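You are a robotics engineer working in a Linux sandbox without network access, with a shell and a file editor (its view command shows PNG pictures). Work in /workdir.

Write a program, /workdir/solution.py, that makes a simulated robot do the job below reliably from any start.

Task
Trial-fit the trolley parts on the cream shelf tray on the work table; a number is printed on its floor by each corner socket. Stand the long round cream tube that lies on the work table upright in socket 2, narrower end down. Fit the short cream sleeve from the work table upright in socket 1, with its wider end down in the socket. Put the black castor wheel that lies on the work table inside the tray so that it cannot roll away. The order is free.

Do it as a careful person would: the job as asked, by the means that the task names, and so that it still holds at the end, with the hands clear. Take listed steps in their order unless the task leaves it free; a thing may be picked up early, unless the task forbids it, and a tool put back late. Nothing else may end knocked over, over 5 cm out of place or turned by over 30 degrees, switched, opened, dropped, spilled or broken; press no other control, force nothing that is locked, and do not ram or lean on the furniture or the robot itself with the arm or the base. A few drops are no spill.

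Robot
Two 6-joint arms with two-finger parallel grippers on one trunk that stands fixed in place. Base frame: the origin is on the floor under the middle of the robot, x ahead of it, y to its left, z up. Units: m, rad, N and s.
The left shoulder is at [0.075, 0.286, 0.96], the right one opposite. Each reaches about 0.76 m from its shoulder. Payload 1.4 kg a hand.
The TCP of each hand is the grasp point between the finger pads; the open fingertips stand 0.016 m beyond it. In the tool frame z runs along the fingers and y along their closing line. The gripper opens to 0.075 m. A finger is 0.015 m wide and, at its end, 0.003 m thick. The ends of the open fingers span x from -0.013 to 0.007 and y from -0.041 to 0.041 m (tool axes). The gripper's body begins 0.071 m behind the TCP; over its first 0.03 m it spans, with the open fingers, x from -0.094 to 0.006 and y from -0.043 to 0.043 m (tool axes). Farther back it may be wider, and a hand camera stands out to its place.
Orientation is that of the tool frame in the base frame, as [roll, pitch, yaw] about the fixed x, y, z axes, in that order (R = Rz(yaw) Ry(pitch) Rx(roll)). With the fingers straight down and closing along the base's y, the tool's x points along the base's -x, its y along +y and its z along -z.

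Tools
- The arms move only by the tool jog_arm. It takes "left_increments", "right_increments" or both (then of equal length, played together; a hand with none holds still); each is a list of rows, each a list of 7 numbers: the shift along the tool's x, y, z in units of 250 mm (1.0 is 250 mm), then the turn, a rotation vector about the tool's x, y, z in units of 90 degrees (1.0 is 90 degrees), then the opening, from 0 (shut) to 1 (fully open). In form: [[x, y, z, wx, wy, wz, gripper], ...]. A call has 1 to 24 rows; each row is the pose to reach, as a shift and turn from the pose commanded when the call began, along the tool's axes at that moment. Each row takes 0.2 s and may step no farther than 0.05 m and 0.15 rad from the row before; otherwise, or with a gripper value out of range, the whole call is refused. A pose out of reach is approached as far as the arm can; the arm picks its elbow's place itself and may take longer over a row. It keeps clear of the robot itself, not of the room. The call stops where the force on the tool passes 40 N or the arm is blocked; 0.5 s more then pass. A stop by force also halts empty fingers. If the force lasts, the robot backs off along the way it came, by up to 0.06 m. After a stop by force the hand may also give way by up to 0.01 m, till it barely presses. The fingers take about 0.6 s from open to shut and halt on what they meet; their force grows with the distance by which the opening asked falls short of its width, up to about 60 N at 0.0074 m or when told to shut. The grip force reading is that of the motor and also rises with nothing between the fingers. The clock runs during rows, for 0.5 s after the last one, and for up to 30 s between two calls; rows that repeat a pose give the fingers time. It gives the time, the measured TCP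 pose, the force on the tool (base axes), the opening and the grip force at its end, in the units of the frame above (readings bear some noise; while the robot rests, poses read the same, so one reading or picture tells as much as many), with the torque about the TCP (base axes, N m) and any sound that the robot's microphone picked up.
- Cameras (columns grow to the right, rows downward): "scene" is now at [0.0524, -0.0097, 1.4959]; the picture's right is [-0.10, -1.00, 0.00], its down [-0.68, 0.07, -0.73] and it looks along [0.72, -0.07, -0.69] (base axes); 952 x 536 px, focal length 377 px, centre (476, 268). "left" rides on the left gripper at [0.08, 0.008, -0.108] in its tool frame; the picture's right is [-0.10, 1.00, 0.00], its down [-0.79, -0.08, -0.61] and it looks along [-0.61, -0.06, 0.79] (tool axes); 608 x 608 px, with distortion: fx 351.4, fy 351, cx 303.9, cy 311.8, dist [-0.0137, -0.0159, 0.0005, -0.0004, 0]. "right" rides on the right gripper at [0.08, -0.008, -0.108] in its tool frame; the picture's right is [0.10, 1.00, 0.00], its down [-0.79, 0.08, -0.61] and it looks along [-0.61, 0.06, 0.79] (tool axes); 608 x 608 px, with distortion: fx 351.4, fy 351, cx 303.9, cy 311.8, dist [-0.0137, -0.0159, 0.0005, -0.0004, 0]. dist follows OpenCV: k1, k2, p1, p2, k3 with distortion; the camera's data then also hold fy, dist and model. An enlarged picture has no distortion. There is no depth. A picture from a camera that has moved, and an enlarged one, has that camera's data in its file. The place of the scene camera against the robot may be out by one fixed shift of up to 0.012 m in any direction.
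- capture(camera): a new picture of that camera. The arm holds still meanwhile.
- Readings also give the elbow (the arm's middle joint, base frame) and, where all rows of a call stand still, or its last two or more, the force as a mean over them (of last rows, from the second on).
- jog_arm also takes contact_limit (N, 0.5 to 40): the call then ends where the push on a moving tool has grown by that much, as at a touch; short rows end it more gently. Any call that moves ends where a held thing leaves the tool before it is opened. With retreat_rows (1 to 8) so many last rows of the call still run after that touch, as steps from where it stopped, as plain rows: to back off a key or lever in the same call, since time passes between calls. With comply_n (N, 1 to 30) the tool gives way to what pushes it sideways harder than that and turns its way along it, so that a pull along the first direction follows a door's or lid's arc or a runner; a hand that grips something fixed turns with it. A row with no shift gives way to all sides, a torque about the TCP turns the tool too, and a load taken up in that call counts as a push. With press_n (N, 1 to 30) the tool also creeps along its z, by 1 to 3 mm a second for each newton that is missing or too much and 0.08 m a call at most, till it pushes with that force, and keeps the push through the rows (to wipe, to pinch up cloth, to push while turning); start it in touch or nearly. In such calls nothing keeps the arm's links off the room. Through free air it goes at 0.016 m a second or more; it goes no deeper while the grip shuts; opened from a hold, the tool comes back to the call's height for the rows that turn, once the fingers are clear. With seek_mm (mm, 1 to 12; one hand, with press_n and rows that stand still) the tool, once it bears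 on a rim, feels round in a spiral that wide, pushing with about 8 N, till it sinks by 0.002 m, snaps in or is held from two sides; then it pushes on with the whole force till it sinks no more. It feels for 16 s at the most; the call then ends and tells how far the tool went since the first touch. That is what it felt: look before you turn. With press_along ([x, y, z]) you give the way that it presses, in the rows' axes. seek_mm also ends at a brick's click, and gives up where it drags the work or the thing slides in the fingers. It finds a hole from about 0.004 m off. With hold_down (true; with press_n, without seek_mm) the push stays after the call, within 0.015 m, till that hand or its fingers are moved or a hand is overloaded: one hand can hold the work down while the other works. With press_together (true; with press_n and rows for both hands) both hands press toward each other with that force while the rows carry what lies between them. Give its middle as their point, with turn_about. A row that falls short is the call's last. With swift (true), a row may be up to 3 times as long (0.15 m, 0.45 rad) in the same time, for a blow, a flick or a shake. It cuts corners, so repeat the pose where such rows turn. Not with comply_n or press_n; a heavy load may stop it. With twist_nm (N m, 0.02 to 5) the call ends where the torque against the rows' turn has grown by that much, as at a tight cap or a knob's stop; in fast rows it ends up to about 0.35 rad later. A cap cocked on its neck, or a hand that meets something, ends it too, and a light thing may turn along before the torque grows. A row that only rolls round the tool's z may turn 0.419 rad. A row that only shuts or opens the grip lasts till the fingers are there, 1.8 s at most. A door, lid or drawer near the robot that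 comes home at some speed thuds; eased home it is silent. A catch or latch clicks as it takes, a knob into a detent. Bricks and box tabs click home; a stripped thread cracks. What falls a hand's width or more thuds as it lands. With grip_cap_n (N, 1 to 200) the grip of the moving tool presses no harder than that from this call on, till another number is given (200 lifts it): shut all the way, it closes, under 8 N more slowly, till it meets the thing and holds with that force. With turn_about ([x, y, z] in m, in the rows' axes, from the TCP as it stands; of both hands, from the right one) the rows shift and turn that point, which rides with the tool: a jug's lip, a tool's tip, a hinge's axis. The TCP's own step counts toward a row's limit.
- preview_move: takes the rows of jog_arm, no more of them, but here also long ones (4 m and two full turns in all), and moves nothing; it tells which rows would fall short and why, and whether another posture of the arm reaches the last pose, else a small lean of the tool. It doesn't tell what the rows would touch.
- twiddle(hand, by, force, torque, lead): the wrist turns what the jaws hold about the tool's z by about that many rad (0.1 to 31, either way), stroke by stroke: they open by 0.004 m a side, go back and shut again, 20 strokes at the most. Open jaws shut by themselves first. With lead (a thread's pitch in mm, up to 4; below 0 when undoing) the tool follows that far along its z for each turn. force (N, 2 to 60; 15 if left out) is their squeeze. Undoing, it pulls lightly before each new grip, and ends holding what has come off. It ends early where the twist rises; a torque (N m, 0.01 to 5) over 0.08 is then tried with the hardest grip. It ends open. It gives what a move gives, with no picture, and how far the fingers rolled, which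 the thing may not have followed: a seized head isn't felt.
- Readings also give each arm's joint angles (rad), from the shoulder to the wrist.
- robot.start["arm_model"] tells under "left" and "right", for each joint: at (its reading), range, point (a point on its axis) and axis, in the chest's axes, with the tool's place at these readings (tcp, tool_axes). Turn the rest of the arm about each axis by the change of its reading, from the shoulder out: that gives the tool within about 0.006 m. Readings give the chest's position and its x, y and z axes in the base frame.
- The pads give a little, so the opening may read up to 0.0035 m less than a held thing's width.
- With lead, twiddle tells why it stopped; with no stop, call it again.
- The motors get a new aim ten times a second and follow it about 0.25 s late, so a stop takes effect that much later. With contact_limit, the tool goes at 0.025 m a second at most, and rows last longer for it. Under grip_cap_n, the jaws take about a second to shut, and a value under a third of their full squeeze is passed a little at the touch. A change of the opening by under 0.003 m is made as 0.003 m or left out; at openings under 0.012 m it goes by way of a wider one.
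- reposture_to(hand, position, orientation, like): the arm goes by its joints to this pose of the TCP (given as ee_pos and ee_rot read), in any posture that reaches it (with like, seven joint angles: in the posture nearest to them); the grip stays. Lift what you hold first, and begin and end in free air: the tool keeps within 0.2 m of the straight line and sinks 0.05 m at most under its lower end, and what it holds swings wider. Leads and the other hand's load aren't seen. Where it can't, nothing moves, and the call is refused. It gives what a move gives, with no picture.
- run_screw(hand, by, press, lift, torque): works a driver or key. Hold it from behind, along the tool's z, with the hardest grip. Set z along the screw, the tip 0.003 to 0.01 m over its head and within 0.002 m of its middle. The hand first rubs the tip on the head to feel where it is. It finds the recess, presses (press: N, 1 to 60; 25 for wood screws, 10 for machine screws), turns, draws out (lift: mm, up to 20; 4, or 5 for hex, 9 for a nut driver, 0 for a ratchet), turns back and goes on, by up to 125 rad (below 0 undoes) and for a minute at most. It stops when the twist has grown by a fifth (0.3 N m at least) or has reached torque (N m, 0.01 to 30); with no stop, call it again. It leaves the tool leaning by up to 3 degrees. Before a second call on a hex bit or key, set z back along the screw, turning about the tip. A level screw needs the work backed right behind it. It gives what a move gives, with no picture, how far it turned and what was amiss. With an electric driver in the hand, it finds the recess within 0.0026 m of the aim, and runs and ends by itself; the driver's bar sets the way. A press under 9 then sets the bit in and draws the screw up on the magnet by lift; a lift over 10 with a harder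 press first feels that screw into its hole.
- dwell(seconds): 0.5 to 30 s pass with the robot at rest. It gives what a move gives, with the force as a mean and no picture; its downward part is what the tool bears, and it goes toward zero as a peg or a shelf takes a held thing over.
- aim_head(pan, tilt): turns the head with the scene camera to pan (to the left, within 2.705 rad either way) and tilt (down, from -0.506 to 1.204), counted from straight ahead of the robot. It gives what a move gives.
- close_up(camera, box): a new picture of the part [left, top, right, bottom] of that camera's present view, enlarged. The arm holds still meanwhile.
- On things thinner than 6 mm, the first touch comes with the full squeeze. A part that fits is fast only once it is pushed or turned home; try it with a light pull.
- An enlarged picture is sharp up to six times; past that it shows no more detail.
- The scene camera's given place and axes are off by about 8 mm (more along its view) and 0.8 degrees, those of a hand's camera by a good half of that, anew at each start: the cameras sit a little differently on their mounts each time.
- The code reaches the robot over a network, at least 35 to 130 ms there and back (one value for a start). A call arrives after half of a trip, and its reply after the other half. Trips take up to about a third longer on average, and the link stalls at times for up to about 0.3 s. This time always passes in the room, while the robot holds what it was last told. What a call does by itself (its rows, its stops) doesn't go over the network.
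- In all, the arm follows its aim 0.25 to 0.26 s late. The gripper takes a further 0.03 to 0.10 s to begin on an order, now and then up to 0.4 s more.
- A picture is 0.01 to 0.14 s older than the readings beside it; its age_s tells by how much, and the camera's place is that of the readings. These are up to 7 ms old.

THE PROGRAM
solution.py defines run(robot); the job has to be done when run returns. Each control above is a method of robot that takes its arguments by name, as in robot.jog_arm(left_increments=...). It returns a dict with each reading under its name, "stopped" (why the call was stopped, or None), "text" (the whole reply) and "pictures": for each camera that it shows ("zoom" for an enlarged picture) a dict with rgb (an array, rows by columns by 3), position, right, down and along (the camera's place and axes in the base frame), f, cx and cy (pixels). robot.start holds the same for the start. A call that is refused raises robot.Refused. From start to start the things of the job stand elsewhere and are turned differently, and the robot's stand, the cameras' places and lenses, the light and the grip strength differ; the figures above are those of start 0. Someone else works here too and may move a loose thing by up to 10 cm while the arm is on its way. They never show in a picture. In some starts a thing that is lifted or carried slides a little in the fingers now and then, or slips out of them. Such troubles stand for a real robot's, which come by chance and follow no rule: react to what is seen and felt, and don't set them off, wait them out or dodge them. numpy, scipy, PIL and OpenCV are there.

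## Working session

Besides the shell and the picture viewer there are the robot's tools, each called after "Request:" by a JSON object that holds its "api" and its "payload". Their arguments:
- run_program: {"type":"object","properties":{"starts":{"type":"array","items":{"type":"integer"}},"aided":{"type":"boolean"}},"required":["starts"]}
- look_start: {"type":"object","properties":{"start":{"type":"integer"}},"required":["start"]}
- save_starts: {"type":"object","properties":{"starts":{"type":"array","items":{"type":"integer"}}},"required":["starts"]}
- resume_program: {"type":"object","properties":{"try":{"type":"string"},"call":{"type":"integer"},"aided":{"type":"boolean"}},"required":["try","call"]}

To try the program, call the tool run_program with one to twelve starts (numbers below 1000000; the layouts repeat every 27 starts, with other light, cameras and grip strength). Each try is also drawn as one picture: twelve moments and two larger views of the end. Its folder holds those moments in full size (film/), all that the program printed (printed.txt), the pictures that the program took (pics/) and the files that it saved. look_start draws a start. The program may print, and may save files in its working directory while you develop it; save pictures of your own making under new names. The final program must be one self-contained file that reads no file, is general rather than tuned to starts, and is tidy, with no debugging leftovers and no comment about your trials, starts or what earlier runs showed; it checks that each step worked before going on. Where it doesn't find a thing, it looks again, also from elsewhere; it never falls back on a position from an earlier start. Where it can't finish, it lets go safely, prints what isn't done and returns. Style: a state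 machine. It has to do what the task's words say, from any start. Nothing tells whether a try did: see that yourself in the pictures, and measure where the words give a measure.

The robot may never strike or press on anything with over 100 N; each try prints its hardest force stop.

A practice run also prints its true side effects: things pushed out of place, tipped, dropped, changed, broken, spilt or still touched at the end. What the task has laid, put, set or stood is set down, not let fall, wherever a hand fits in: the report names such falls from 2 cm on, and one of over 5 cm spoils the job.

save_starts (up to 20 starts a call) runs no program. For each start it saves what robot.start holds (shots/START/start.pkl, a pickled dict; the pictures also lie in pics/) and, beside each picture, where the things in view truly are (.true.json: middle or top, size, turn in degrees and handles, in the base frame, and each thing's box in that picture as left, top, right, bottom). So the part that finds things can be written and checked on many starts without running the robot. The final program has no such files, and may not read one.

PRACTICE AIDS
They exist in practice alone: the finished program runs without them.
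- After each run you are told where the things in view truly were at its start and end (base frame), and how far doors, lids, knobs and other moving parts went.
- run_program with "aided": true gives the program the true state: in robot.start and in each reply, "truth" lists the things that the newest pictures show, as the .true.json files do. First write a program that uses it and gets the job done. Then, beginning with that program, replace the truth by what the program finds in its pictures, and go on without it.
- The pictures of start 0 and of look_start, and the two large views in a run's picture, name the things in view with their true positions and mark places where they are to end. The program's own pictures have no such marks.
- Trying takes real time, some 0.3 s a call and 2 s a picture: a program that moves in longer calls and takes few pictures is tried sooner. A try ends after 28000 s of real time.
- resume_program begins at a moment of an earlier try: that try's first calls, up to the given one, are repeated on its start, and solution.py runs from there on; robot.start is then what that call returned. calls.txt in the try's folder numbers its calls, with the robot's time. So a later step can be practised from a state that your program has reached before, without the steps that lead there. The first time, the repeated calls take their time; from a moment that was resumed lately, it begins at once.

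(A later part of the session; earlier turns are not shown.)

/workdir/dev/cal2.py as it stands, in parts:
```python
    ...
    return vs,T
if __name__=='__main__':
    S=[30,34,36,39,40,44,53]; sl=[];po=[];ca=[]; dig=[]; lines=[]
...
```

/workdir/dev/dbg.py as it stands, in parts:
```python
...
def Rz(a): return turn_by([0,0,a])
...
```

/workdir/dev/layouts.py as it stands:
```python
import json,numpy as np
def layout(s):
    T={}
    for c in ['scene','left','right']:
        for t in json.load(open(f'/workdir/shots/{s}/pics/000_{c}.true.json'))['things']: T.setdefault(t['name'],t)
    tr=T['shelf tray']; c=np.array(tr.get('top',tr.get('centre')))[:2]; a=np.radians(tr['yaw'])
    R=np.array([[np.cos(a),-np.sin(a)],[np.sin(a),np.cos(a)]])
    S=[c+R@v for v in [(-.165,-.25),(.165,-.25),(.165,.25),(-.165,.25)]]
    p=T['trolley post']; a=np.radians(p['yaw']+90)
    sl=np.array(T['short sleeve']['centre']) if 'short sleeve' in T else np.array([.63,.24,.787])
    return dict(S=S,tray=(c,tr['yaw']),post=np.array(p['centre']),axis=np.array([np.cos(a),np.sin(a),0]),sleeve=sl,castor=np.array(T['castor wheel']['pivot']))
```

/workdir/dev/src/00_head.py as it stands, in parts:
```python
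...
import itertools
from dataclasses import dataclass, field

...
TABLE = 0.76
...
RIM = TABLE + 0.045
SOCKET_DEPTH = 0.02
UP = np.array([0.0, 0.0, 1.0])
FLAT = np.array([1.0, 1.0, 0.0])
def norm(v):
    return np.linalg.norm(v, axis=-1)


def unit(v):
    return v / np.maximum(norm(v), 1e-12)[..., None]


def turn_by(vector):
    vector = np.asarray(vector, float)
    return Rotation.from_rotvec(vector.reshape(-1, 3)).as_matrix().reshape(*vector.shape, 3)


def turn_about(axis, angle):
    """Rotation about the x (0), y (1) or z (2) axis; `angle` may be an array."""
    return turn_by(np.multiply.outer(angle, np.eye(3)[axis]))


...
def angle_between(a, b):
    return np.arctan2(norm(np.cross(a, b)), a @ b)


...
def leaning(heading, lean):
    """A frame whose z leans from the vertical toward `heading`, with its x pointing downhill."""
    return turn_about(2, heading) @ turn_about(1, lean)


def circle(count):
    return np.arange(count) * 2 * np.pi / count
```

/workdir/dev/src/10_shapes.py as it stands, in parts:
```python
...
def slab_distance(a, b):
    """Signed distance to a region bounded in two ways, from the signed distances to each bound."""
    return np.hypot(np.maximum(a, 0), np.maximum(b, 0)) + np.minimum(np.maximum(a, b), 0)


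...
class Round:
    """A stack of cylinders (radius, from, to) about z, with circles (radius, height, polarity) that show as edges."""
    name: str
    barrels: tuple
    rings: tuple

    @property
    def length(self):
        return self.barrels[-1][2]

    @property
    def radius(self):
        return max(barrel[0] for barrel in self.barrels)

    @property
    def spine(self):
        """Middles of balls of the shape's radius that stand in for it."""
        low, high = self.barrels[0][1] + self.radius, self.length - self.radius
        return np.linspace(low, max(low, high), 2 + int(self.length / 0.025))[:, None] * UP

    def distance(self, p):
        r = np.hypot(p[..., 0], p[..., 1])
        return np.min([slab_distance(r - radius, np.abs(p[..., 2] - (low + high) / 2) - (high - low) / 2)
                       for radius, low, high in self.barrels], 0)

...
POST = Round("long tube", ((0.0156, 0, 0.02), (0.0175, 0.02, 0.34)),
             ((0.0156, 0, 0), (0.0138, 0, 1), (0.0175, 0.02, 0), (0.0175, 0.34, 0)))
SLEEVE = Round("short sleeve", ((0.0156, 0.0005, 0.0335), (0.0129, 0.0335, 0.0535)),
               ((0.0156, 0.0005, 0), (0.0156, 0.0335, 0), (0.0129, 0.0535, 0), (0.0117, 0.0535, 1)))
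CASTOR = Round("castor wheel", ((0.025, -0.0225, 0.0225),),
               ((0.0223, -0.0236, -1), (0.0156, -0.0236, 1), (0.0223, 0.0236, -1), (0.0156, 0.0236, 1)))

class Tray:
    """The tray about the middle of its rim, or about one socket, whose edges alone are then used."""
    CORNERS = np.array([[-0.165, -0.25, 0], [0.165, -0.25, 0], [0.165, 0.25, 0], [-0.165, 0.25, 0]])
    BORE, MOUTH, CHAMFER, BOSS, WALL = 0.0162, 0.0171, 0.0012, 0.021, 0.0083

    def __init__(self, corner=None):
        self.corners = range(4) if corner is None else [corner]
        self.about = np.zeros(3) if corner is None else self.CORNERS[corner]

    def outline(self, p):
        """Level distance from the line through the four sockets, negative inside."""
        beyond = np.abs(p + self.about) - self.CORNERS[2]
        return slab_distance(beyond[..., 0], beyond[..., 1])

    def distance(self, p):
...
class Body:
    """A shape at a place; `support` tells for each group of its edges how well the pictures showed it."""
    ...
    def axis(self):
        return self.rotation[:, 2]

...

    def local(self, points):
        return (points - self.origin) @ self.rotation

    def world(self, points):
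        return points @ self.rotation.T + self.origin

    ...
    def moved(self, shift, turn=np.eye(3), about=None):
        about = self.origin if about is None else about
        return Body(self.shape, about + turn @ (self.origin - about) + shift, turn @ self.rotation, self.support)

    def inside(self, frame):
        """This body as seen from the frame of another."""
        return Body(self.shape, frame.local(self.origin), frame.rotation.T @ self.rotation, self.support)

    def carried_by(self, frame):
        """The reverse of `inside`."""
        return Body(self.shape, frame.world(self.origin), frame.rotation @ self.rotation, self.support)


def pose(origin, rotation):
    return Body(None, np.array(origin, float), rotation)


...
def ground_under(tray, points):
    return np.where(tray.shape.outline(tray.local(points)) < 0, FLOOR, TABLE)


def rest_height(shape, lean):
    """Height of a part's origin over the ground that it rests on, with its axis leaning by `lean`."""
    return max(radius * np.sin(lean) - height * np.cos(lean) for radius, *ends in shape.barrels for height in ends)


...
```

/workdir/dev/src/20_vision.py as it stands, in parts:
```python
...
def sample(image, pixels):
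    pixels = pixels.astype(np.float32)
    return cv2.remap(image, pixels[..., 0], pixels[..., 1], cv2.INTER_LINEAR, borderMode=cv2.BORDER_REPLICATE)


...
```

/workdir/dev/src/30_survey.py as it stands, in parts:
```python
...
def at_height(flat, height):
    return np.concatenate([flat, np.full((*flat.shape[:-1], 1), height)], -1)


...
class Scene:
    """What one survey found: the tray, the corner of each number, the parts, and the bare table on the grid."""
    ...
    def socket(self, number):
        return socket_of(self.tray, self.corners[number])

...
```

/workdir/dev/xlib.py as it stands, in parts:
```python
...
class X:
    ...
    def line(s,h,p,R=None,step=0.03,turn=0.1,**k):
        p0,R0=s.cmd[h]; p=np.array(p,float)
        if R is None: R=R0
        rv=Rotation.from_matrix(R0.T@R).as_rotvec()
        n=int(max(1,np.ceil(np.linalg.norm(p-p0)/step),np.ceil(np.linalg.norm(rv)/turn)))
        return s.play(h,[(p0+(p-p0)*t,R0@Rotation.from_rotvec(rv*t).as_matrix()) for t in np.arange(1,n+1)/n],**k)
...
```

View /tmp/m1.png

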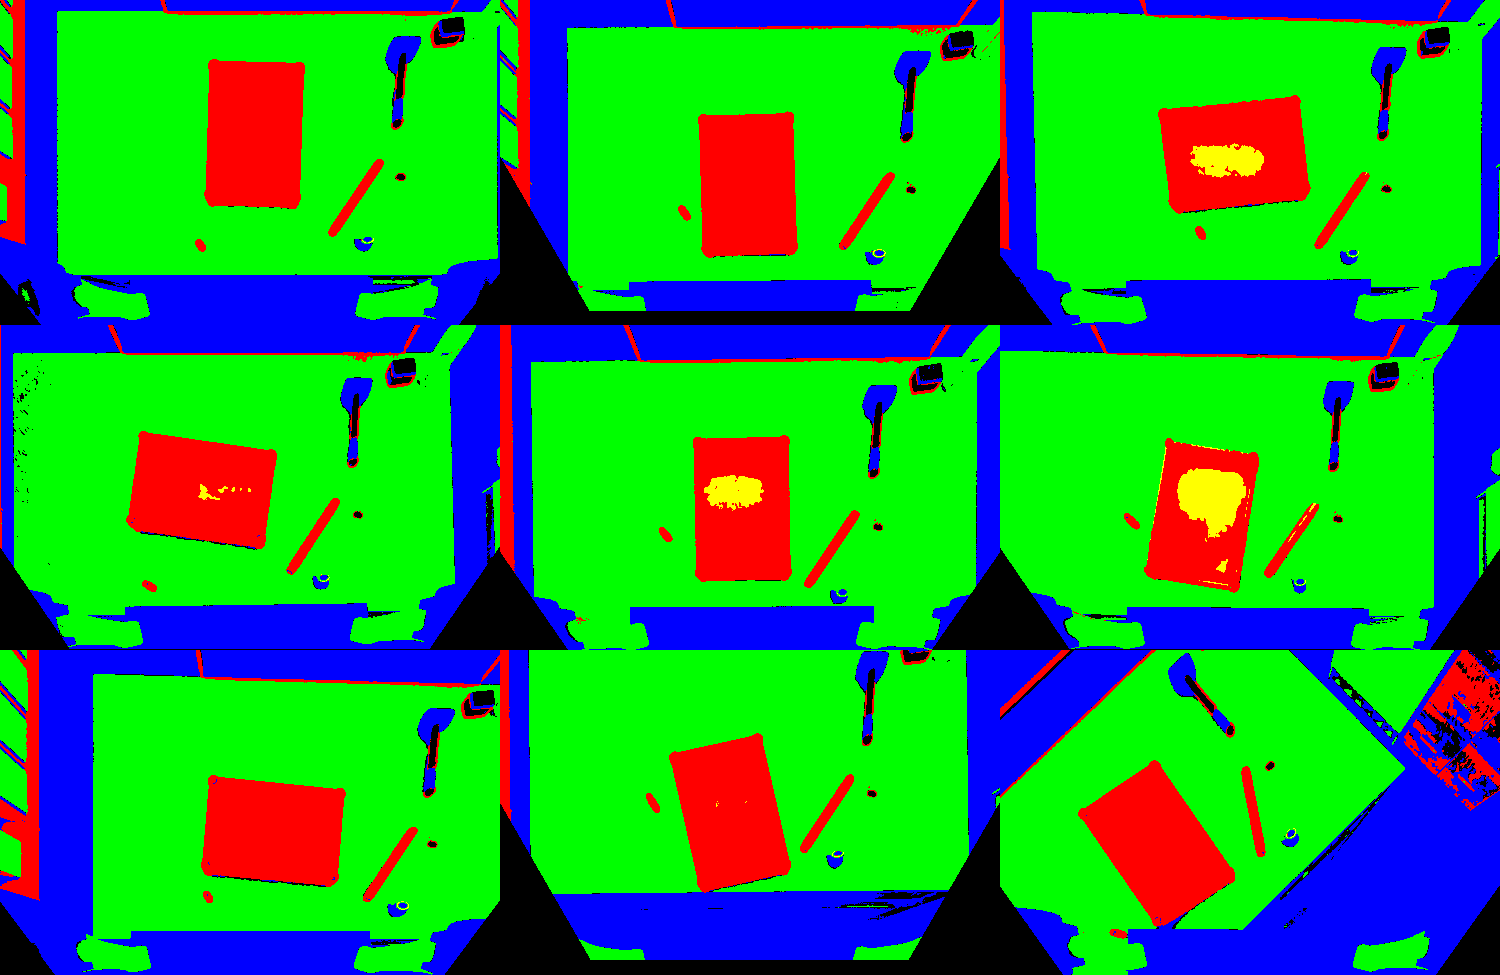

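```bash
cd /workdir/dev; cat ../runs/005_start29/pics/042_right.json | tr -d '\n '; echo; cat ../runs/005_start29/pics/043_zoom.json | tr -d '\n '; echo; head -c 1500 ../runs/005_start29/calls.txt; echo
cat > src/40_kinematics.py <<'E'
# ---------------------------------------------------------------- the arms' geometry

SHOULDER, UPPER_ARM, FOREARM, FOREARM_BEND, WRIST = 0.02, 0.264, 0.2523, 0.2402, 0.074
WRIST_TO_TCP = np.array([0.044, 0.0, 0.1663])
JOINT_LOW = np.array([-2.583, -1.536, 0.035, -1.536, 0.035, -2.059])
JOINT_HIGH = np.array([3.019, 2.059, 3.054, 1.536, 3.107, 2.059])
FULL_GAP = 0.075
# Balls (x, y, z, radius) in the tool frame that cover one finger, from its inner face, and the rest of the hand.
FINGER_BALLS = np.array([[3, 1, 12, 4], [-7, 1, 12, 4], [0, 3, -4, 5], [-15, 2, -4, 4], [-2, 6, -22, 7],
                         [-27, 3, -22, 5], [-5, 11, -42, 11], [-40, 6, -42, 7], [-8, 11, -64, 13],
                         [-58, 8, -64, 10]]) / 1000
HAND_BALLS = np.array([[-12, -27, -89, 18], [-12, 27, -89, 18], [-76, -27, -89, 18], [-76, 0, -89, 18],
                       [-76, 27, -89, 18], [-44, 0, -112, 41], [-44, 0, -166, 45], [45, 0, -128, 10],
                       [89, 0, -120, 24]]) / 1000


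def hand_balls(gap):
    fingers = FINGER_BALLS + [0, gap / 2, 0, 0]
    return np.vstack([fingers, fingers * [1, -1, 1, 1], HAND_BALLS])


def placed(points, origins, rotations):
    """Points (n, 3) of a frame, for many places of that frame."""
    return points @ np.swapaxes(rotations, -1, -2) + origins[..., None, :]


def pointing(heading, tilt):
    """Tool axes with the fingers leaning from straight down toward `heading`, and a level closing line."""
    return leaning(heading, np.pi - tilt)


class Linkage:
    """Forward and inverse kinematics of one arm, for many poses at once."""

    def __init__(self, name, side):
        self.name, self.side = name, side
        self.base = np.array([0.06, -0.3 * side, 0.96])
        heading = -1.8 * side
        self.rest = pose(self.base + turn_about(2, heading) @ [0.24, 0, 0.06], pointing(heading, 0.1))

    def forward(self, joints):
        """TCP, tool axes, and points along the forearm."""
        swing, shoulder, elbow, pitch, yaw, roll = np.moveaxis(joints, -1, 0)
        heading = self.side * swing
        hand = leaning(heading, shoulder + elbow + pitch)
        at_elbow = (self.base + SHOULDER * turn_about(2, heading)[..., 0]
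                    + UPPER_ARM * leaning(heading, shoulder)[..., 2])
        forearm = FOREARM * leaning(heading, shoulder + elbow - FOREARM_BEND)[..., 2]
        axes = hand @ turn_about(0, self.side * (yaw - np.pi / 2)) @ turn_about(2, self.side * roll)
        tcp = at_elbow + forearm + WRIST * hand[..., 2] + axes @ WRIST_TO_TCP
        return tcp, axes, at_elbow[..., None, :] + np.linspace(0, 1, 5)[:, None] * forearm[..., None, :]

    def solve(self, tcp, axes):
        """Joint angles, and the slack in metres that the reach and the joints' ranges leave."""
        x, y, z = np.moveaxis(tcp - axes @ WRIST_TO_TCP - self.base, -1, 0)
        heading = np.arctan2(y, x)
        c, s = np.cos(heading)[..., None], np.sin(heading)[..., None]
        outward, across = c * axes[..., 0, :] + s * axes[..., 1, :], c * axes[..., 1, :] - s * axes[..., 0, :]
        pitch = np.arctan2(outward[..., 2], axes[..., 2, 2]) % (2 * np.pi)
        yaw, roll = -np.arcsin(np.clip(across[..., 2], -1, 1)), np.arctan2(across[..., 0], across[..., 1])
        out, up = np.hypot(x, y) - SHOULDER - WRIST * np.sin(pitch), z - WRIST * np.cos(pitch)
        bend = np.arccos(np.clip((out ** 2 + up ** 2 - UPPER_ARM ** 2 - FOREARM ** 2) / (2 * UPPER_ARM * FOREARM), -1, 1))
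        shoulder = np.arctan2(out, up) - np.arctan2(FOREARM * np.sin(bend), UPPER_ARM + FOREARM * np.cos(bend))
        elbow = bend + FOREARM_BEND
        joints = np.stack([self.side * heading, shoulder, elbow, pitch - shoulder - elbow,
                           np.pi / 2 + self.side * yaw, self.side * roll], -1)
        in_range = np.minimum(joints - JOINT_LOW, JOINT_HIGH - joints).min(-1)
        limits = [UPPER_ARM + FOREARM - np.hypot(out, up), 0.12 * in_range, 0.12 * (1.15 - np.abs(yaw))]
        return joints, np.min(limits, 0)


LINKAGES = (Linkage("left", -1), Linkage("right", 1))


def room_around(points, obstacles):
    """Distance to the robot's own stand and to the obstacles."""
    x, y, z = np.moveaxis(points, -1, 0)
    plate = slab_distance(slab_distance(x - 0.155, np.abs(y) - 0.405), np.abs(z - 0.87) - 0.035)
    shoulders = slab_distance(np.hypot(x - 0.06, np.abs(y) - 0.3) - 0.06, np.abs(z - 0.95) - 0.07)
    column = slab_distance(np.hypot(x + 0.05, y) - 0.1, 0.85 - z)
    return np.min([plate, shoulders, column] + [body.distance(points) - body.shape.bulge for body in obstacles], 0)


def hand_room(tcp, axes, gap, obstacles):
    """Least clearance of the hand. The fingertips may come closer to the ground than to anything else."""
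    balls = hand_balls(gap)
    points = placed(balls[:, :3], tcp, axes)
    leeway = np.where(balls[:, 2] > -0.01, 0.012, 0.0)
    ground = ground_under(obstacles[0], points)
    walls = room_around(np.maximum(points, (ground + 0.02)[..., None] * UP + [-9, -9, 0]), obstacles)
    return (np.minimum(points[..., 2] - ground + leeway, walls) - balls[:, 3]).min(-1)


def route(linkage, start, end, gap, obstacles, held=None):
    """Tool poses along a way through joint space that keeps the arm and its load clear, or None."""
    def variants(here, other):
        yield linkage.solve(here.origin, here.rotation)[0]
        for rise, draw_in in ((0.06, 0), (0.12, 0), (0.08, 0.1), (0.2, 0.1)):
            origin = here.origin + rise * UP - draw_in * unit((here.origin - linkage.base) * FLAT)
            joints, slack = linkage.solve(origin, here.rotation)
            if slack > 0.005:
                yield joints
        yield np.append(linkage.solve(here.origin, here.rotation)[0][0], linkage.solve(other.origin, other.rotation)[0][1:])

    def room(joints):
        tcp, axes, forearm = linkage.forward(joints)
        least = np.minimum(hand_room(tcp, axes, gap, obstacles), room_around(forearm, obstacles).min(-1) - 0.045)
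        if held:
            load = placed(held.world(held.shape.spine), tcp, axes)
            to_arm = norm(load[:, :, None] - forearm[:, None]).min(-1) - 0.03
            around = np.min([room_around(load, obstacles), load[..., 2] - TABLE, to_arm], 0)
            least = np.minimum(least, around.min(-1) - held.shape.radius - held.shape.bulge)
        return least

    starts, ends = list(variants(start, end)), list(variants(end, start))
    wanted = min(0.035, 0.9 * room(np.array([starts[0], ends[0]])).min() - 0.002)
    ways = []
    for a, b in itertools.product(starts, ends):
        stops = [starts[0], a, b, ends[0]]
        legs = [np.linspace(p, q, int(np.ceil(np.abs(q - p) @ JOINT_PACE)) + 1)[1:] for p, q in zip(stops, stops[1:])]
        ways.append(np.vstack([*legs, ends[0]]))
    ways.sort(key=len)
    best, best_room = None, min(0.005, wanted - 0.005)
    for way in ways:
        least = room(way).min()
        if least > best_room:
            best, best_room = way, least
        if least >= wanted:
            break
    return None if best is None else [pose(*frame) for frame in zip(*linkage.forward(best)[:2])]


E
sed -i 's/^FULL_GAP = 0.075/JOINT_PACE = np.array([16.0, 14.0, 12.0, 8.0, 8.0, 8.0])  # rows for each radian\nFULL_GAP = 0.075/' src/40_kinematics.py
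python - <<'E'
s=open('src/10_shapes.py').read()
s=s.replace('''    rings: tuple

''','''    rings: tuple
    bulge: float = 0.0  # how far other pieces of it may stand out

''')
s=s.replace("(0.0223, 0.0236, -1), (0.0156, 0.0236, 1)))","(0.0223, 0.0236, -1), (0.0156, 0.0236, 1)), 0.02)")
s=s.replace("0.021, 0.0083\n","0.021, 0.0083\n    bulge = 0.0\n")
s=s.replace('''    def local(self, points):''','''    @property
    def lean(self):
        return angle_between(self.axis, UP)

    @property
    def heading(self):
        return np.arctan2(self.axis[1], self.axis[0])

    def local(self, points):''')
open('src/10_shapes.py','w').write(s)
E
cat > src/50_plan.py <<'E'
# ---------------------------------------------------------------- planning

SOCKET_NUMBER = {SLEEVE: 1, POST: 2}
APPROACH = 0.08  # the hand comes and goes along its fingers over this length
LIFT = 0.08


def grasp_table(*rows):
    """Rows of (height on the part's axis, tilt, cost, whether the part can be fitted in this grasp)."""
    return np.array([(height, np.radians(tilt), cost, fits) for heights, tilts, cost, fits in rows
                     for height in heights for tilt in tilts])


GRASPS = {
    POST: grasp_table(((0.055,), (66, 70), 0, True),
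                      ((0.075,), (66, 78, 90, 105, 120, 132, -66, -78, -90, -105), 0.5, False),
                      ((0.15,), (66, 78, 90, 105, 120, 132, -66, -78, -90, -105, -120), 0.2, False)),
    SLEEVE: grasp_table(((0.036,), (35, 45), 0, True), ((0.036,), (10, 22, 54), 0.2, True),
                        ((0.038,), (-10, 60, 66), 0.8, True),
                        ((0.02,), (75, 90, 105, 120, 135, 170, -75, -90, -105, -120), 0.3, False)),
    CASTOR: grasp_table(((0.0,), range(-90, 91, 15), 0, True)),
}


def grasp_gap(shape):
    return min(2 * shape.radius + 0.028, FULL_GAP)


@dataclass
class Move:
    """One pick with a fit or a setting down. `hold` is the tool's pose in the frame of the part."""
    arm: int
    grasp: int
    part: Body
    target: Body
    hold_at_part: Body
    hold_at_target: Body
    fits: bool


class Places:
    """Many places of one part, with the cost of holding it there by each arm in each grasp."""

    def __init__(self, shape, origins, headings, lean, obstacles, need, extra=0.0, upward=LIFT):
        self.shape, self.origins = shape, np.reshape(origins, (-1, 3))
        self.frames = leaning(np.zeros(len(self.origins)) + headings, lean)
        if np.sin(lean) < 0.2:
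            spins = circle(24)
        else:
            spins = np.add.outer([0, np.pi], [0, -0.3, 0.3, -0.6, 0.6] if shape is CASTOR else [0]).ravel()
        heights, tilts, costs, _ = GRASPS[shape].T
        self.holds = pointing(spins, tilts[:, None])
        own = hand_balls(2 * shape.radius)[-len(HAND_BALLS):]
        clear = (shape.distance(placed(own[:, :3], heights[:, None] * UP, self.holds[:, 0])) - own[:, 3]).min(1) > 0.002
        axes = self.frames[:, None, None] @ self.holds
        tcp = self.origins[:, None, None] + heights[:, None, None] * self.frames[:, None, None, :, 2]
        tcp = np.broadcast_to(tcp, axes.shape[:-1])
        usable = np.nonzero((axes[..., 2, 2] < -0.3) & clear[:, None])
        cost = np.full((len(LINKAGES), *axes.shape[:3]), np.inf)
        for arm, linkage in enumerate(LINKAGES):
            cost[arm][usable] = strain(linkage, tcp[usable], axes[usable], grasp_gap(shape), obstacles, need, upward)
        self.spin = cost.argmin(3).transpose(1, 0, 2)
        self.cost = cost.min(3).transpose(1, 0, 2) + costs + np.reshape(extra, (-1, 1, 1))

    def body(self, index):
        return Body(self.shape, self.origins[index], self.frames[index])

    def hold(self, index, arm, grasp):
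        return pose(GRASPS[self.shape][grasp, 0] * UP, self.holds[grasp, self.spin[index, arm, grasp]])


def strain(linkage, tcp, axes, gap, obstacles, need, upward):
    """Cost of working at each tool pose; infinite where slack or room fall short of `need`."""
    cost = np.full(len(tcp), np.inf)
    joints, slack = linkage.solve(tcp, axes)
    index = np.flatnonzero(slack > need)
    tcp, axes, joints, slack = tcp[index], axes[index], joints[index], slack[index]
    back = tcp - APPROACH * axes[..., 2]
    nearby = np.minimum(linkage.solve(back, axes)[1], linkage.solve(tcp + upward * UP, axes)[1])
    slack = np.minimum(slack, nearby + 0.008)
    room = np.min([hand_room(point, axes, gap, obstacles) for point in (tcp, (2 * tcp + back) / 3, back)], 0)
    awkward = 0.2 * (joints[:, 4] - np.pi / 2) ** 2 + 0.05 * joints[:, 5] ** 2 + 3 * axes[:, 2, 1] ** 2
    value = 0.015 / np.maximum(slack, 1e-3) + np.exp(-np.minimum(room, 0.05) / 0.008) + awkward
    cost[index] = np.where((slack > need) & (room > need - 0.014), value, np.inf)
    return cost


class Planner:
    """Finds how to bring a part to its goal, setting it down on the way where one grasp or arm can't do it."""
    NEED, NEED_AHEAD, NEED_AT_WORST = 0.016, 0.024, 0.008

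    def __init__(self, scene):
        self.scene = scene
        self.free = cv2.distanceTransform(scene.bare.astype(np.uint8), cv2.DIST_L2, 5) * CELL

    def resting_places(self, shape, lean, in_tray_only=False):
        """Places all over the table and the tray's floor where the part has room to lie."""
        spots = np.array(list(itertools.product(np.arange(0.18, 0.75, 0.035), np.arange(-0.63, 0.64, 0.035))))
        headings = circle(24 if shape is POST else 12 if lean > 0.1 else 1)
        spots, headings = np.repeat(spots, len(headings), 0), np.tile(headings, len(spots))
        tray, origins = self.scene.tray, at_height(spots, rest_height(shape, lean))
        origins[:, 2] += ground_under(tray, origins)
        balls = placed(shape.spine, origins, leaning(headings, lean))
        outline = Tray().outline(tray.local(balls))
        others = self.scene.others(shape)
        around = [np.abs(outline - Tray.WALL) - 0.02, room_around(at_height(balls[..., :2], 0.87), []),
                  sample(self.free, (balls[..., :2] - GRID[0, 0]) / CELL) - 0.02]
        around += [body.distance(balls) - body.shape.bulge for body in others[1:]]
        room = np.min(around, 0).min(1) - shape.radius - shape.bulge
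        keep = (room > 0.012) & ((outline[:, 0] < 0) | (not in_tray_only))
        extra = 2 * np.exp(-room / 0.015) + 1.5 * norm(origins - self.scene.parts[shape].origin)
        if in_tray_only:
            extra += sum(np.exp(-norm(origins - self.scene.socket(n).origin) / 0.1) for n in SOCKET_NUMBER.values())
        if shape is SLEEVE and lean > 0:
            extra += 2
        return Places(shape, origins[keep], headings[keep], lean, others, self.NEED_AHEAD, extra[keep])

    def goals(self, shape, need, tray_shift=0.0):
        if shape is CASTOR:
            return self.resting_places(shape, self.scene.parts[shape].lean, True)
        seat = self.scene.socket(SOCKET_NUMBER[shape]).origin + tray_shift - (SOCKET_DEPTH - 0.01) * UP
        others = self.scene.others(shape)
        obstacles = [body.moved(tray_shift * self.rides(body)) for body in others]
        unfit = np.where(GRASPS[shape][:, 3] > 0, 0, np.inf)
        places = Places(shape, seat, 0, 0, obstacles, need, upward=0.05)
        places.cost += unfit
        return places

    def rides(self, body):
        return Tray().outline(self.scene.tray.local(body.origin)) < 0.01

    def stages(self, shape):
        leans = {POST: (np.pi / 2,), SLEEVE: (0, np.pi / 2), CASTOR: (self.scene.parts[shape].lean,)}[shape]
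        return [self.resting_places(shape, lean) for lean in leans]

    def can_fit(self, shape, need, tray_shift=0.0):
        return np.isfinite(self.goals(shape, need, tray_shift).cost).any()

    def next_move(self, shape):
        """The first move of the shortest sequence that brings the part to its goal, or None."""
        part, goals, stages = self.scene.parts[shape], self.goals(shape, self.NEED), None
        for need in (self.NEED, self.NEED_AT_WORST):
            here = Places(shape, part.origin, part.heading, part.lean, self.scene.others(shape), need)
            targets = [(goals, goals.cost)]
            for depth in range(3):
                onward = [cost.min(0, initial=np.inf) for _, cost in targets]
                totals = np.array(onward) + here.cost[0]
                if np.isfinite(totals).any():
                    group, arm, grasp = np.unravel_index(totals.argmin(), totals.shape)
                    places, cost = targets[group]
                    index = cost[:, arm, grasp].argmin()
                    return Move(arm, grasp, here.body(0), places.body(index), here.hold(0, arm, grasp),
                                places.hold(index, arm, grasp), depth == 0 and shape is not CASTOR)
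                stages = stages or self.stages(shape)
                targets = [(places, places.cost + (places.cost + np.min(onward, 0)).min((1, 2), keepdims=True))
                           for places in stages]
        return None

    def put_aside(self, move):
        """The same move, but ending at the best place where the part can be set down; None if there is none."""
        options = [(cost, index, places) for places in self.stages(move.part.shape)
                   for index, cost in enumerate(places.cost[:, move.arm, move.grasp]) if np.isfinite(cost)]
        if not options:
            return None
        _, index, places = min(options, key=lambda option: option[0])
        return replace(move, target=places.body(index), fits=False,
                       hold_at_target=places.hold(index, move.arm, move.grasp))

    def tray_shifts(self, shapes, pulled):
        """Shifts of the tray after which these parts can be fitted, those that leave it nearest its place first."""
        tray = self.scene.tray
        ways = [way for way in np.vstack([tray.rotation.T[:2], -tray.rotation.T[:2]]) if way @ tray.origin < 0]
        loose = [body for body in self.scene.parts.values() if not self.rides(body)]
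        corners = tray.world(Tray.CORNERS)
        for offset in [np.zeros(3)] + [length * way for length in np.arange(0.01, 0.125, 0.01) for way in ways]:
            shift = offset - pulled
            clear = all(tray.moved(shift).distance(body.world(body.shape.spine)).min() > body.shape.radius + 0.004
                        and not self.rides(body.moved(-shift)) for body in loose)
            on_table = (sample(self.free, ((corners + shift)[None, :, :2] - GRID[0, 0]) / CELL) > 0).sum() >= 3
            if clear and on_table and all(self.can_fit(shape, self.NEED + 0.006, shift) for shape in shapes):
                yield shift

    def tray_grip(self, shift):
        """The arm and tool pose for sliding the tray by one of its walls, or None."""
        tray, options = self.scene.tray, []
        for normal, along, tilt, lean in itertools.product((0, 1), (0, -0.05, 0.05), (0, -0.3, 0.3), (0, 0.25)):
            for side, flip in itertools.product((-1, 1), (0, np.pi)):
                place = side * (Tray.CORNERS[2, normal] + Tray.WALL) * np.eye(3)[normal] + along * np.eye(3)[1 - normal]
                tcp = tray.world(place - 0.007 * UP)
                axes = tray.rotation @ pointing((1 - normal) * np.pi / 2 + flip, tilt)
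                axes = turn_by(lean * unit(np.cross(tcp - LINKAGES[0].base * [1, 0, 1], UP))) @ axes
                off_line = norm(np.cross(tcp - tray.origin, unit(shift)))
                for arm, linkage in enumerate(LINKAGES):
                    costs = strain(linkage, np.array([tcp, tcp + shift]), np.array([axes, axes]), 0.05,
                                   [tray.moved(-UP), *self.scene.parts.values()], self.NEED, 0.0)
                    options.append((costs.sum() + 25 * off_line + abs(tilt), arm, pose(tcp, axes)))
        cost, arm, tool = min(options, key=lambda option: option[0])
        return (arm, tool) if np.isfinite(cost) else None


E
sed -i 's/import dataclass, field/import dataclass, field, replace/' src/00_head.py
cat > t4.py <<'E'
from dbg import *
from layouts import layout
def scene_of(s):
    L=layout(s); tray=Body(Tray(),np.append(L['tray'][0],RIM),Rz(np.radians(L['tray'][1])))
    h=np.arctan2(L['axis'][1],L['axis'][0]); sl=L['sleeve'] if s not in (0,23) else {0:[.63,.24],23:[.697,.377]}[s]
    parts={POST:Body(POST,L['post']-.17*L['axis'],leaning(h,np.pi/2)),SLEEVE:Body(SLEEVE,np.array([*sl[:2],TABLE]),np.eye(3)),CASTOR:Body(CASTOR,L['castor'],leaning(h+1.17,0.52))}
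    # table edge: 0.15 in front of the castor
    n=np.array([np.cos(h+.593),np.sin(h+.593)])
    bare=((GRID-L['castor'][:2])@n>-0.15)&(GRID[...,0]>0.17)
    return Scene(tray,{1:0,2:1,3:2,4:3},parts,bare)
if __name__=='__main__':
  for s in map(int,sys.argv[1:]):
    sc=scene_of(s); pulled=np.zeros(3); out=[]; t0=time.time()
    for shape in (CASTOR,SLEEVE,POST):
        P=Planner(sc)
        if shape is not CASTOR and not P.can_fit(shape,P.NEED):
            sh=next(P.tray_shifts([shape],pulled),None)
            if sh is None: out.append('NOSHIFT'); continue
            g=P.tray_grip(sh); out.append(f'TRAY{sh[:2].round(2)}{"LR"[g[0]] if g else "NOGRIP"}'); pulled+=sh
            for k,b in sc.parts.items():
                if P.rides(b): sc.parts[k]=b.moved(sh)
            sc.tray=sc.tray.moved(sh)
        for n in range(4):
            m=Planner(sc).next_move(shape)
            if m is None: out.append(shape.name[:2]+' NONE'); break
            G=GRASPS[shape][m.grasp]; a=m.hold_at_part.carried_by(m.part); b=m.hold_at_target.carried_by(m.target); L=LINKAGES[m.arm]
            ob=sc.others(shape); r1=route(L,L.rest,a.moved(-APPROACH*a.axis),.07,ob+[m.part]); r2=route(L,a.moved(LIFT*UP),b.moved(.05*UP if m.fits else LIFT*UP),.035,ob,m.part.inside(a)); r3=route(L,b.moved(-APPROACH*b.axis),L.rest,.06,ob+[m.target])
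            out.append(f'{shape.name[:2]}:{"LR"[m.arm]}{G[0]*1000:.0f}/{np.degrees(G[1]):.0f}'+('' if m.fits else f'>{m.target.origin[:2].round(2)}{np.degrees(m.target.heading):.0f}{"T" if m.target.origin[2]-rest_height(shape,m.target.lean)>.765 else ""}')+'('+','.join(str(len(r)) if r else 'XXX' for r in (r1,r2,r3))+')')
            sc.parts[shape]=m.target
            if m.fits or (shape is CASTOR and P.rides(m.target)): break
    print(s,' '.join(out).replace('0.','.'),f'{time.time()-t0:.0f}s',flush=True)
E
nproc; seq 0 26 | xargs -P4 -n7 python t4.py | sort -n
```

```text
{"position":[0.3828,-0.243,0.8435],"right":[-0.5098,0.8554,-0.0919],"down":[-0.2541,-0.0476,0.966],"along":[0.822,0.5158,0.2416],"f":351.4,"cx":303.9,"cy":311.8,"fy":351.0,"dist":[-0.0137,-0.0159,0.0005,-0.0004,0],"model":"radial","age_s":0.024}
{"position":[0.3828,-0.243,0.8435],"right":[-0.5098,0.8554,-0.0919],"down":[-0.2541,-0.0476,0.966],"along":[0.822,0.5158,0.2416],"f":686.7,"cx":303.2,"cy":630.9,"age_s":0.028}
1 4.2 s jog_arm
2 7.4 s jog_arm
3 8.7 s aim_head
4 8.8 s capture
5 8.8 s capture
6 11.8 s jog_arm
7 12.6 s jog_arm
8 12.6 s capture
9 13.4 s jog_arm
10 14.2 s jog_arm
11 14.2 s capture
12 15.6 s jog_arm
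13 16.4 s jog_arm
14 17.2 s jog_arm
15 18.9 s jog_arm
16 19.0 s capture
17 20.1 s jog_arm
18 23.7 s dwell
19 23.7 s capture
20 25.1 s jog_arm
21 25.2 s capture
22 29.0 s jog_arm
23 29.7 s jog_arm
24 29.8 s capture
25 31.0 s jog_arm
26 31.7 s jog_arm
27 32.5 s jog_arm
28 32.5 s capture
29 33.9 s jog_arm
30 34.7 s jog_arm
31 35.5 s jog_arm
32 35.5 s capture
33 36.7 s jog_arm
34 37.6 s jog_arm
35 38.3 s jog_arm
36 38.4 s capture
37 38.4 s close_up
38 38.5 s capture
39 38.6 s close_up
40 39.6 s jog_arm
41 42.2 s jog_arm
42 42.2 s capture
43 45.6 s jog_arm
44 46.4 s jog_arm
45 46.4 s capture
46 47.4 s jog_arm
47 48.2 s jog_arm
48 48.2 s capture
49 49.8 s jog_arm
50 50.6 s jog_arm
51 51.4 s jog_arm
52 51.4 s capture
53 52.6 s jog_arm
54 52.7 s capture
55 54.6 s jog_arm
56 54.7 s capture
57 57.9 s jog_arm
58 58.7 s jog_arm
59 58.7 s capture
60 60.1 s jog_arm
61 60.9 s jog_arm
62 61.6 s jog_arm
63 61.7 s capture
64 62.7 s jog_arm
65 63.4 s jog_arm
66 63.5 s capture
67 63.6 s close_up
68 63.6 s capture
69 63.7 s close_up

2
0 ca:R0/75>[ .64 -.07]30T(56,46,61) sh:L36/45(55,26,66) lo:R150/120>[ .46 -.31]-90(62,31,56) lo:R55/66(54,70,78) 2s
1 ca:R0/15>[.56 .04]-150T(50,36,62) sh:L36/35(58,14,64) lo:R150/120>[ .39 -.21]-75(58,19,60) lo:R55/66(50,53,69) 1s
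2 ca:R0/15>[ .6  -.07]180T(47,48,65) sh:L36/45(57,59,69) TRAY[-.05  .01]L lo:R55/70(46,38,62) 1s
3 ca:R0/15>[ .6  -.07]180T(45,43,65) sh:L36/35(61,38,56) lo:R150/105>[ .36 -.31]-90(45,23,47) lo:R55/66(42,56,75) 4s
4 ca:R0/75>[.6 . ]30T(54,59,61) sh:L36/35(56,28,52) lo:R150/120>[ .39 -.21]-75(55,18,60) lo:R55/66(50,46,68) 2s
5 ca:R0/75>[.56 .07]0T(55,60,69) sh:L36/35(48,19,49) lo:R150/120>[ .46 -.24]-90(58,23,60) lo:R55/66(54,60,73) 2s
6 ca:R0/75>[.6 . ]30T(56,47,61) sh:L36/45(53,31,56) lo:R150/120>[ .5  -.24]-90(64,27,63) lo:R55/66(59,56,68) 1s
7 ca:R0/15>[ .5  -.03]-150T(45,41,61) TRAY[-.06 -.  ]L sh NONE lo:R150/120>[.29 .04]15T(46,47,70) lo:L55/70(66,45,64) 8s
8 ca:R0/15>[ .6  -.03]180T(47,52,70) sh:L36/45(59,55,65) TRAY[-.06  .01]L lo:R55/70(46,40,63) 1s
9 ca:R0/15>[ .6 -.1]-150T(47,39,57) TRAY[-.04 -.  ]L sh:L38/60(66,62,64) lo:R55/70(46,53,74) 4s
10 ca:R0/15>[ .56 -.14]-150T(45,38,58) TRAY[-.01  .  ]R sh NONE lo:R55/70(44,59,78) 3s
11 ca:R0/30>[.6  .04]-150T(44,39,69) sh:L36/35(46,26,45) lo:R150/120>[ .39 -.28]-90(52,23,57) lo:R55/66(46,59,77) 2s
12 ca:R0/15>[.53 .04]-150T(48,39,65) sh:L36/35(65,58,58) lo:R55/70(52,41,65) 1s
13 ca:R0/0>[.43 .  ]-150T(50,39,60) TRAY[-.07 -.  ]L sh NONE lo:R150/120>[.29 .11]0T(59,56,80) lo:L55/70(62,36,63) 3s
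14 ca:R0/30>[.6  .07]-150T(47,46,77) sh:L36/45(48,18,51) lo:R150/120>[ .46 -.17]-75(62,17,64) lo:R55/66(60,58,70) 1s
15 ca:R0/75>[.53 .07]60T(57,46,66) sh:L36/35(51,12,46) lo:R150/120>[ .46 -.17]-75(62,17,64) lo:R55/66(60,58,73) 2s
16 ca:R0/15>[.39 .14]-120T(49,31,67) TRAY[-.05  .01]L sh NONE lo:L75/120>[.32 .32]-30T(69,54,53) lo:L55/70(53,35,64) 7s
17 ca:R0/15>[ .56 -.21]-150T(43,35,57) TRAY[-.01  .  ]R sh NONE lo:R150/120>[ .29 -.45]-90(39,20,44) lo:R55/70(35,71,79) 5s
18 ca:R0/15>[.46 .  ]-150T(47,45,65) sh NONE TRAY[-.05  .01]L lo:R150/105>[ .29 -.21]-45(47,11,52) lo:L75/132>[.29 .35]45(80,70,65) lo:L55/70(39,46,65) 5s
19 ca:R0/0>[.43 .  ]-150T(50,39,60) TRAY[-.04  .  ]L sh NONE lo:R150/120>[.29 .07]15T(59,48,76) lo:L150/105>[.29 .32]75(59,31,45) lo:L55/70(40,52,64) 4s
20 ca:R0/75>[.6 . ]30T(55,53,61) sh:L36/35(48,22,64) lo:R150/120>[ .46 -.24]-90(58,23,60) lo:R55/66(54,57,68) 1s
21 ca:R0/15>[ .6  -.17]180T(45,41,59) sh:L38/60(61,66,62) lo:R55/70(44,61,76) 5s
22 ca:R0/60>[ .53 -.03]30T(51,43,57) sh:L36/45(53,26,65) lo:R150/120>[ .46 -.24]-90(58,23,60) lo:R55/66(54,70,81) 2s
23 ca:R0/75>[.6 . ]30T(56,47,61) sh:L36/45(55,53,64) lo:R150/120>[ .5  -.24]-90(64,27,63) lo:R55/66(59,61,68) 1s
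24 ca:R0/75>[.43 .21]30T(63,41,70) TRAY[-.05 -.03]L sh:L38/60(51,89,58) lo:L75/132>[.32 .28]45T(81,54,67) lo:L55/70(45,36,53) 3s
25 ca:R0/75>[.56 .07]30T(55,59,66) sh:L36/45(50,38,63) lo:R150/120>[ .46 -.24]-90(58,23,60) lo:R55/66(54,59,71) 2s
26 ca:R0/15>[.43 .11]-150T(48,42,70) sh NONE TRAY[-.03  .01]L lo:L75/132>[.39 .42]105(79,62,60) lo:L55/70(42,55,64) 5s
```

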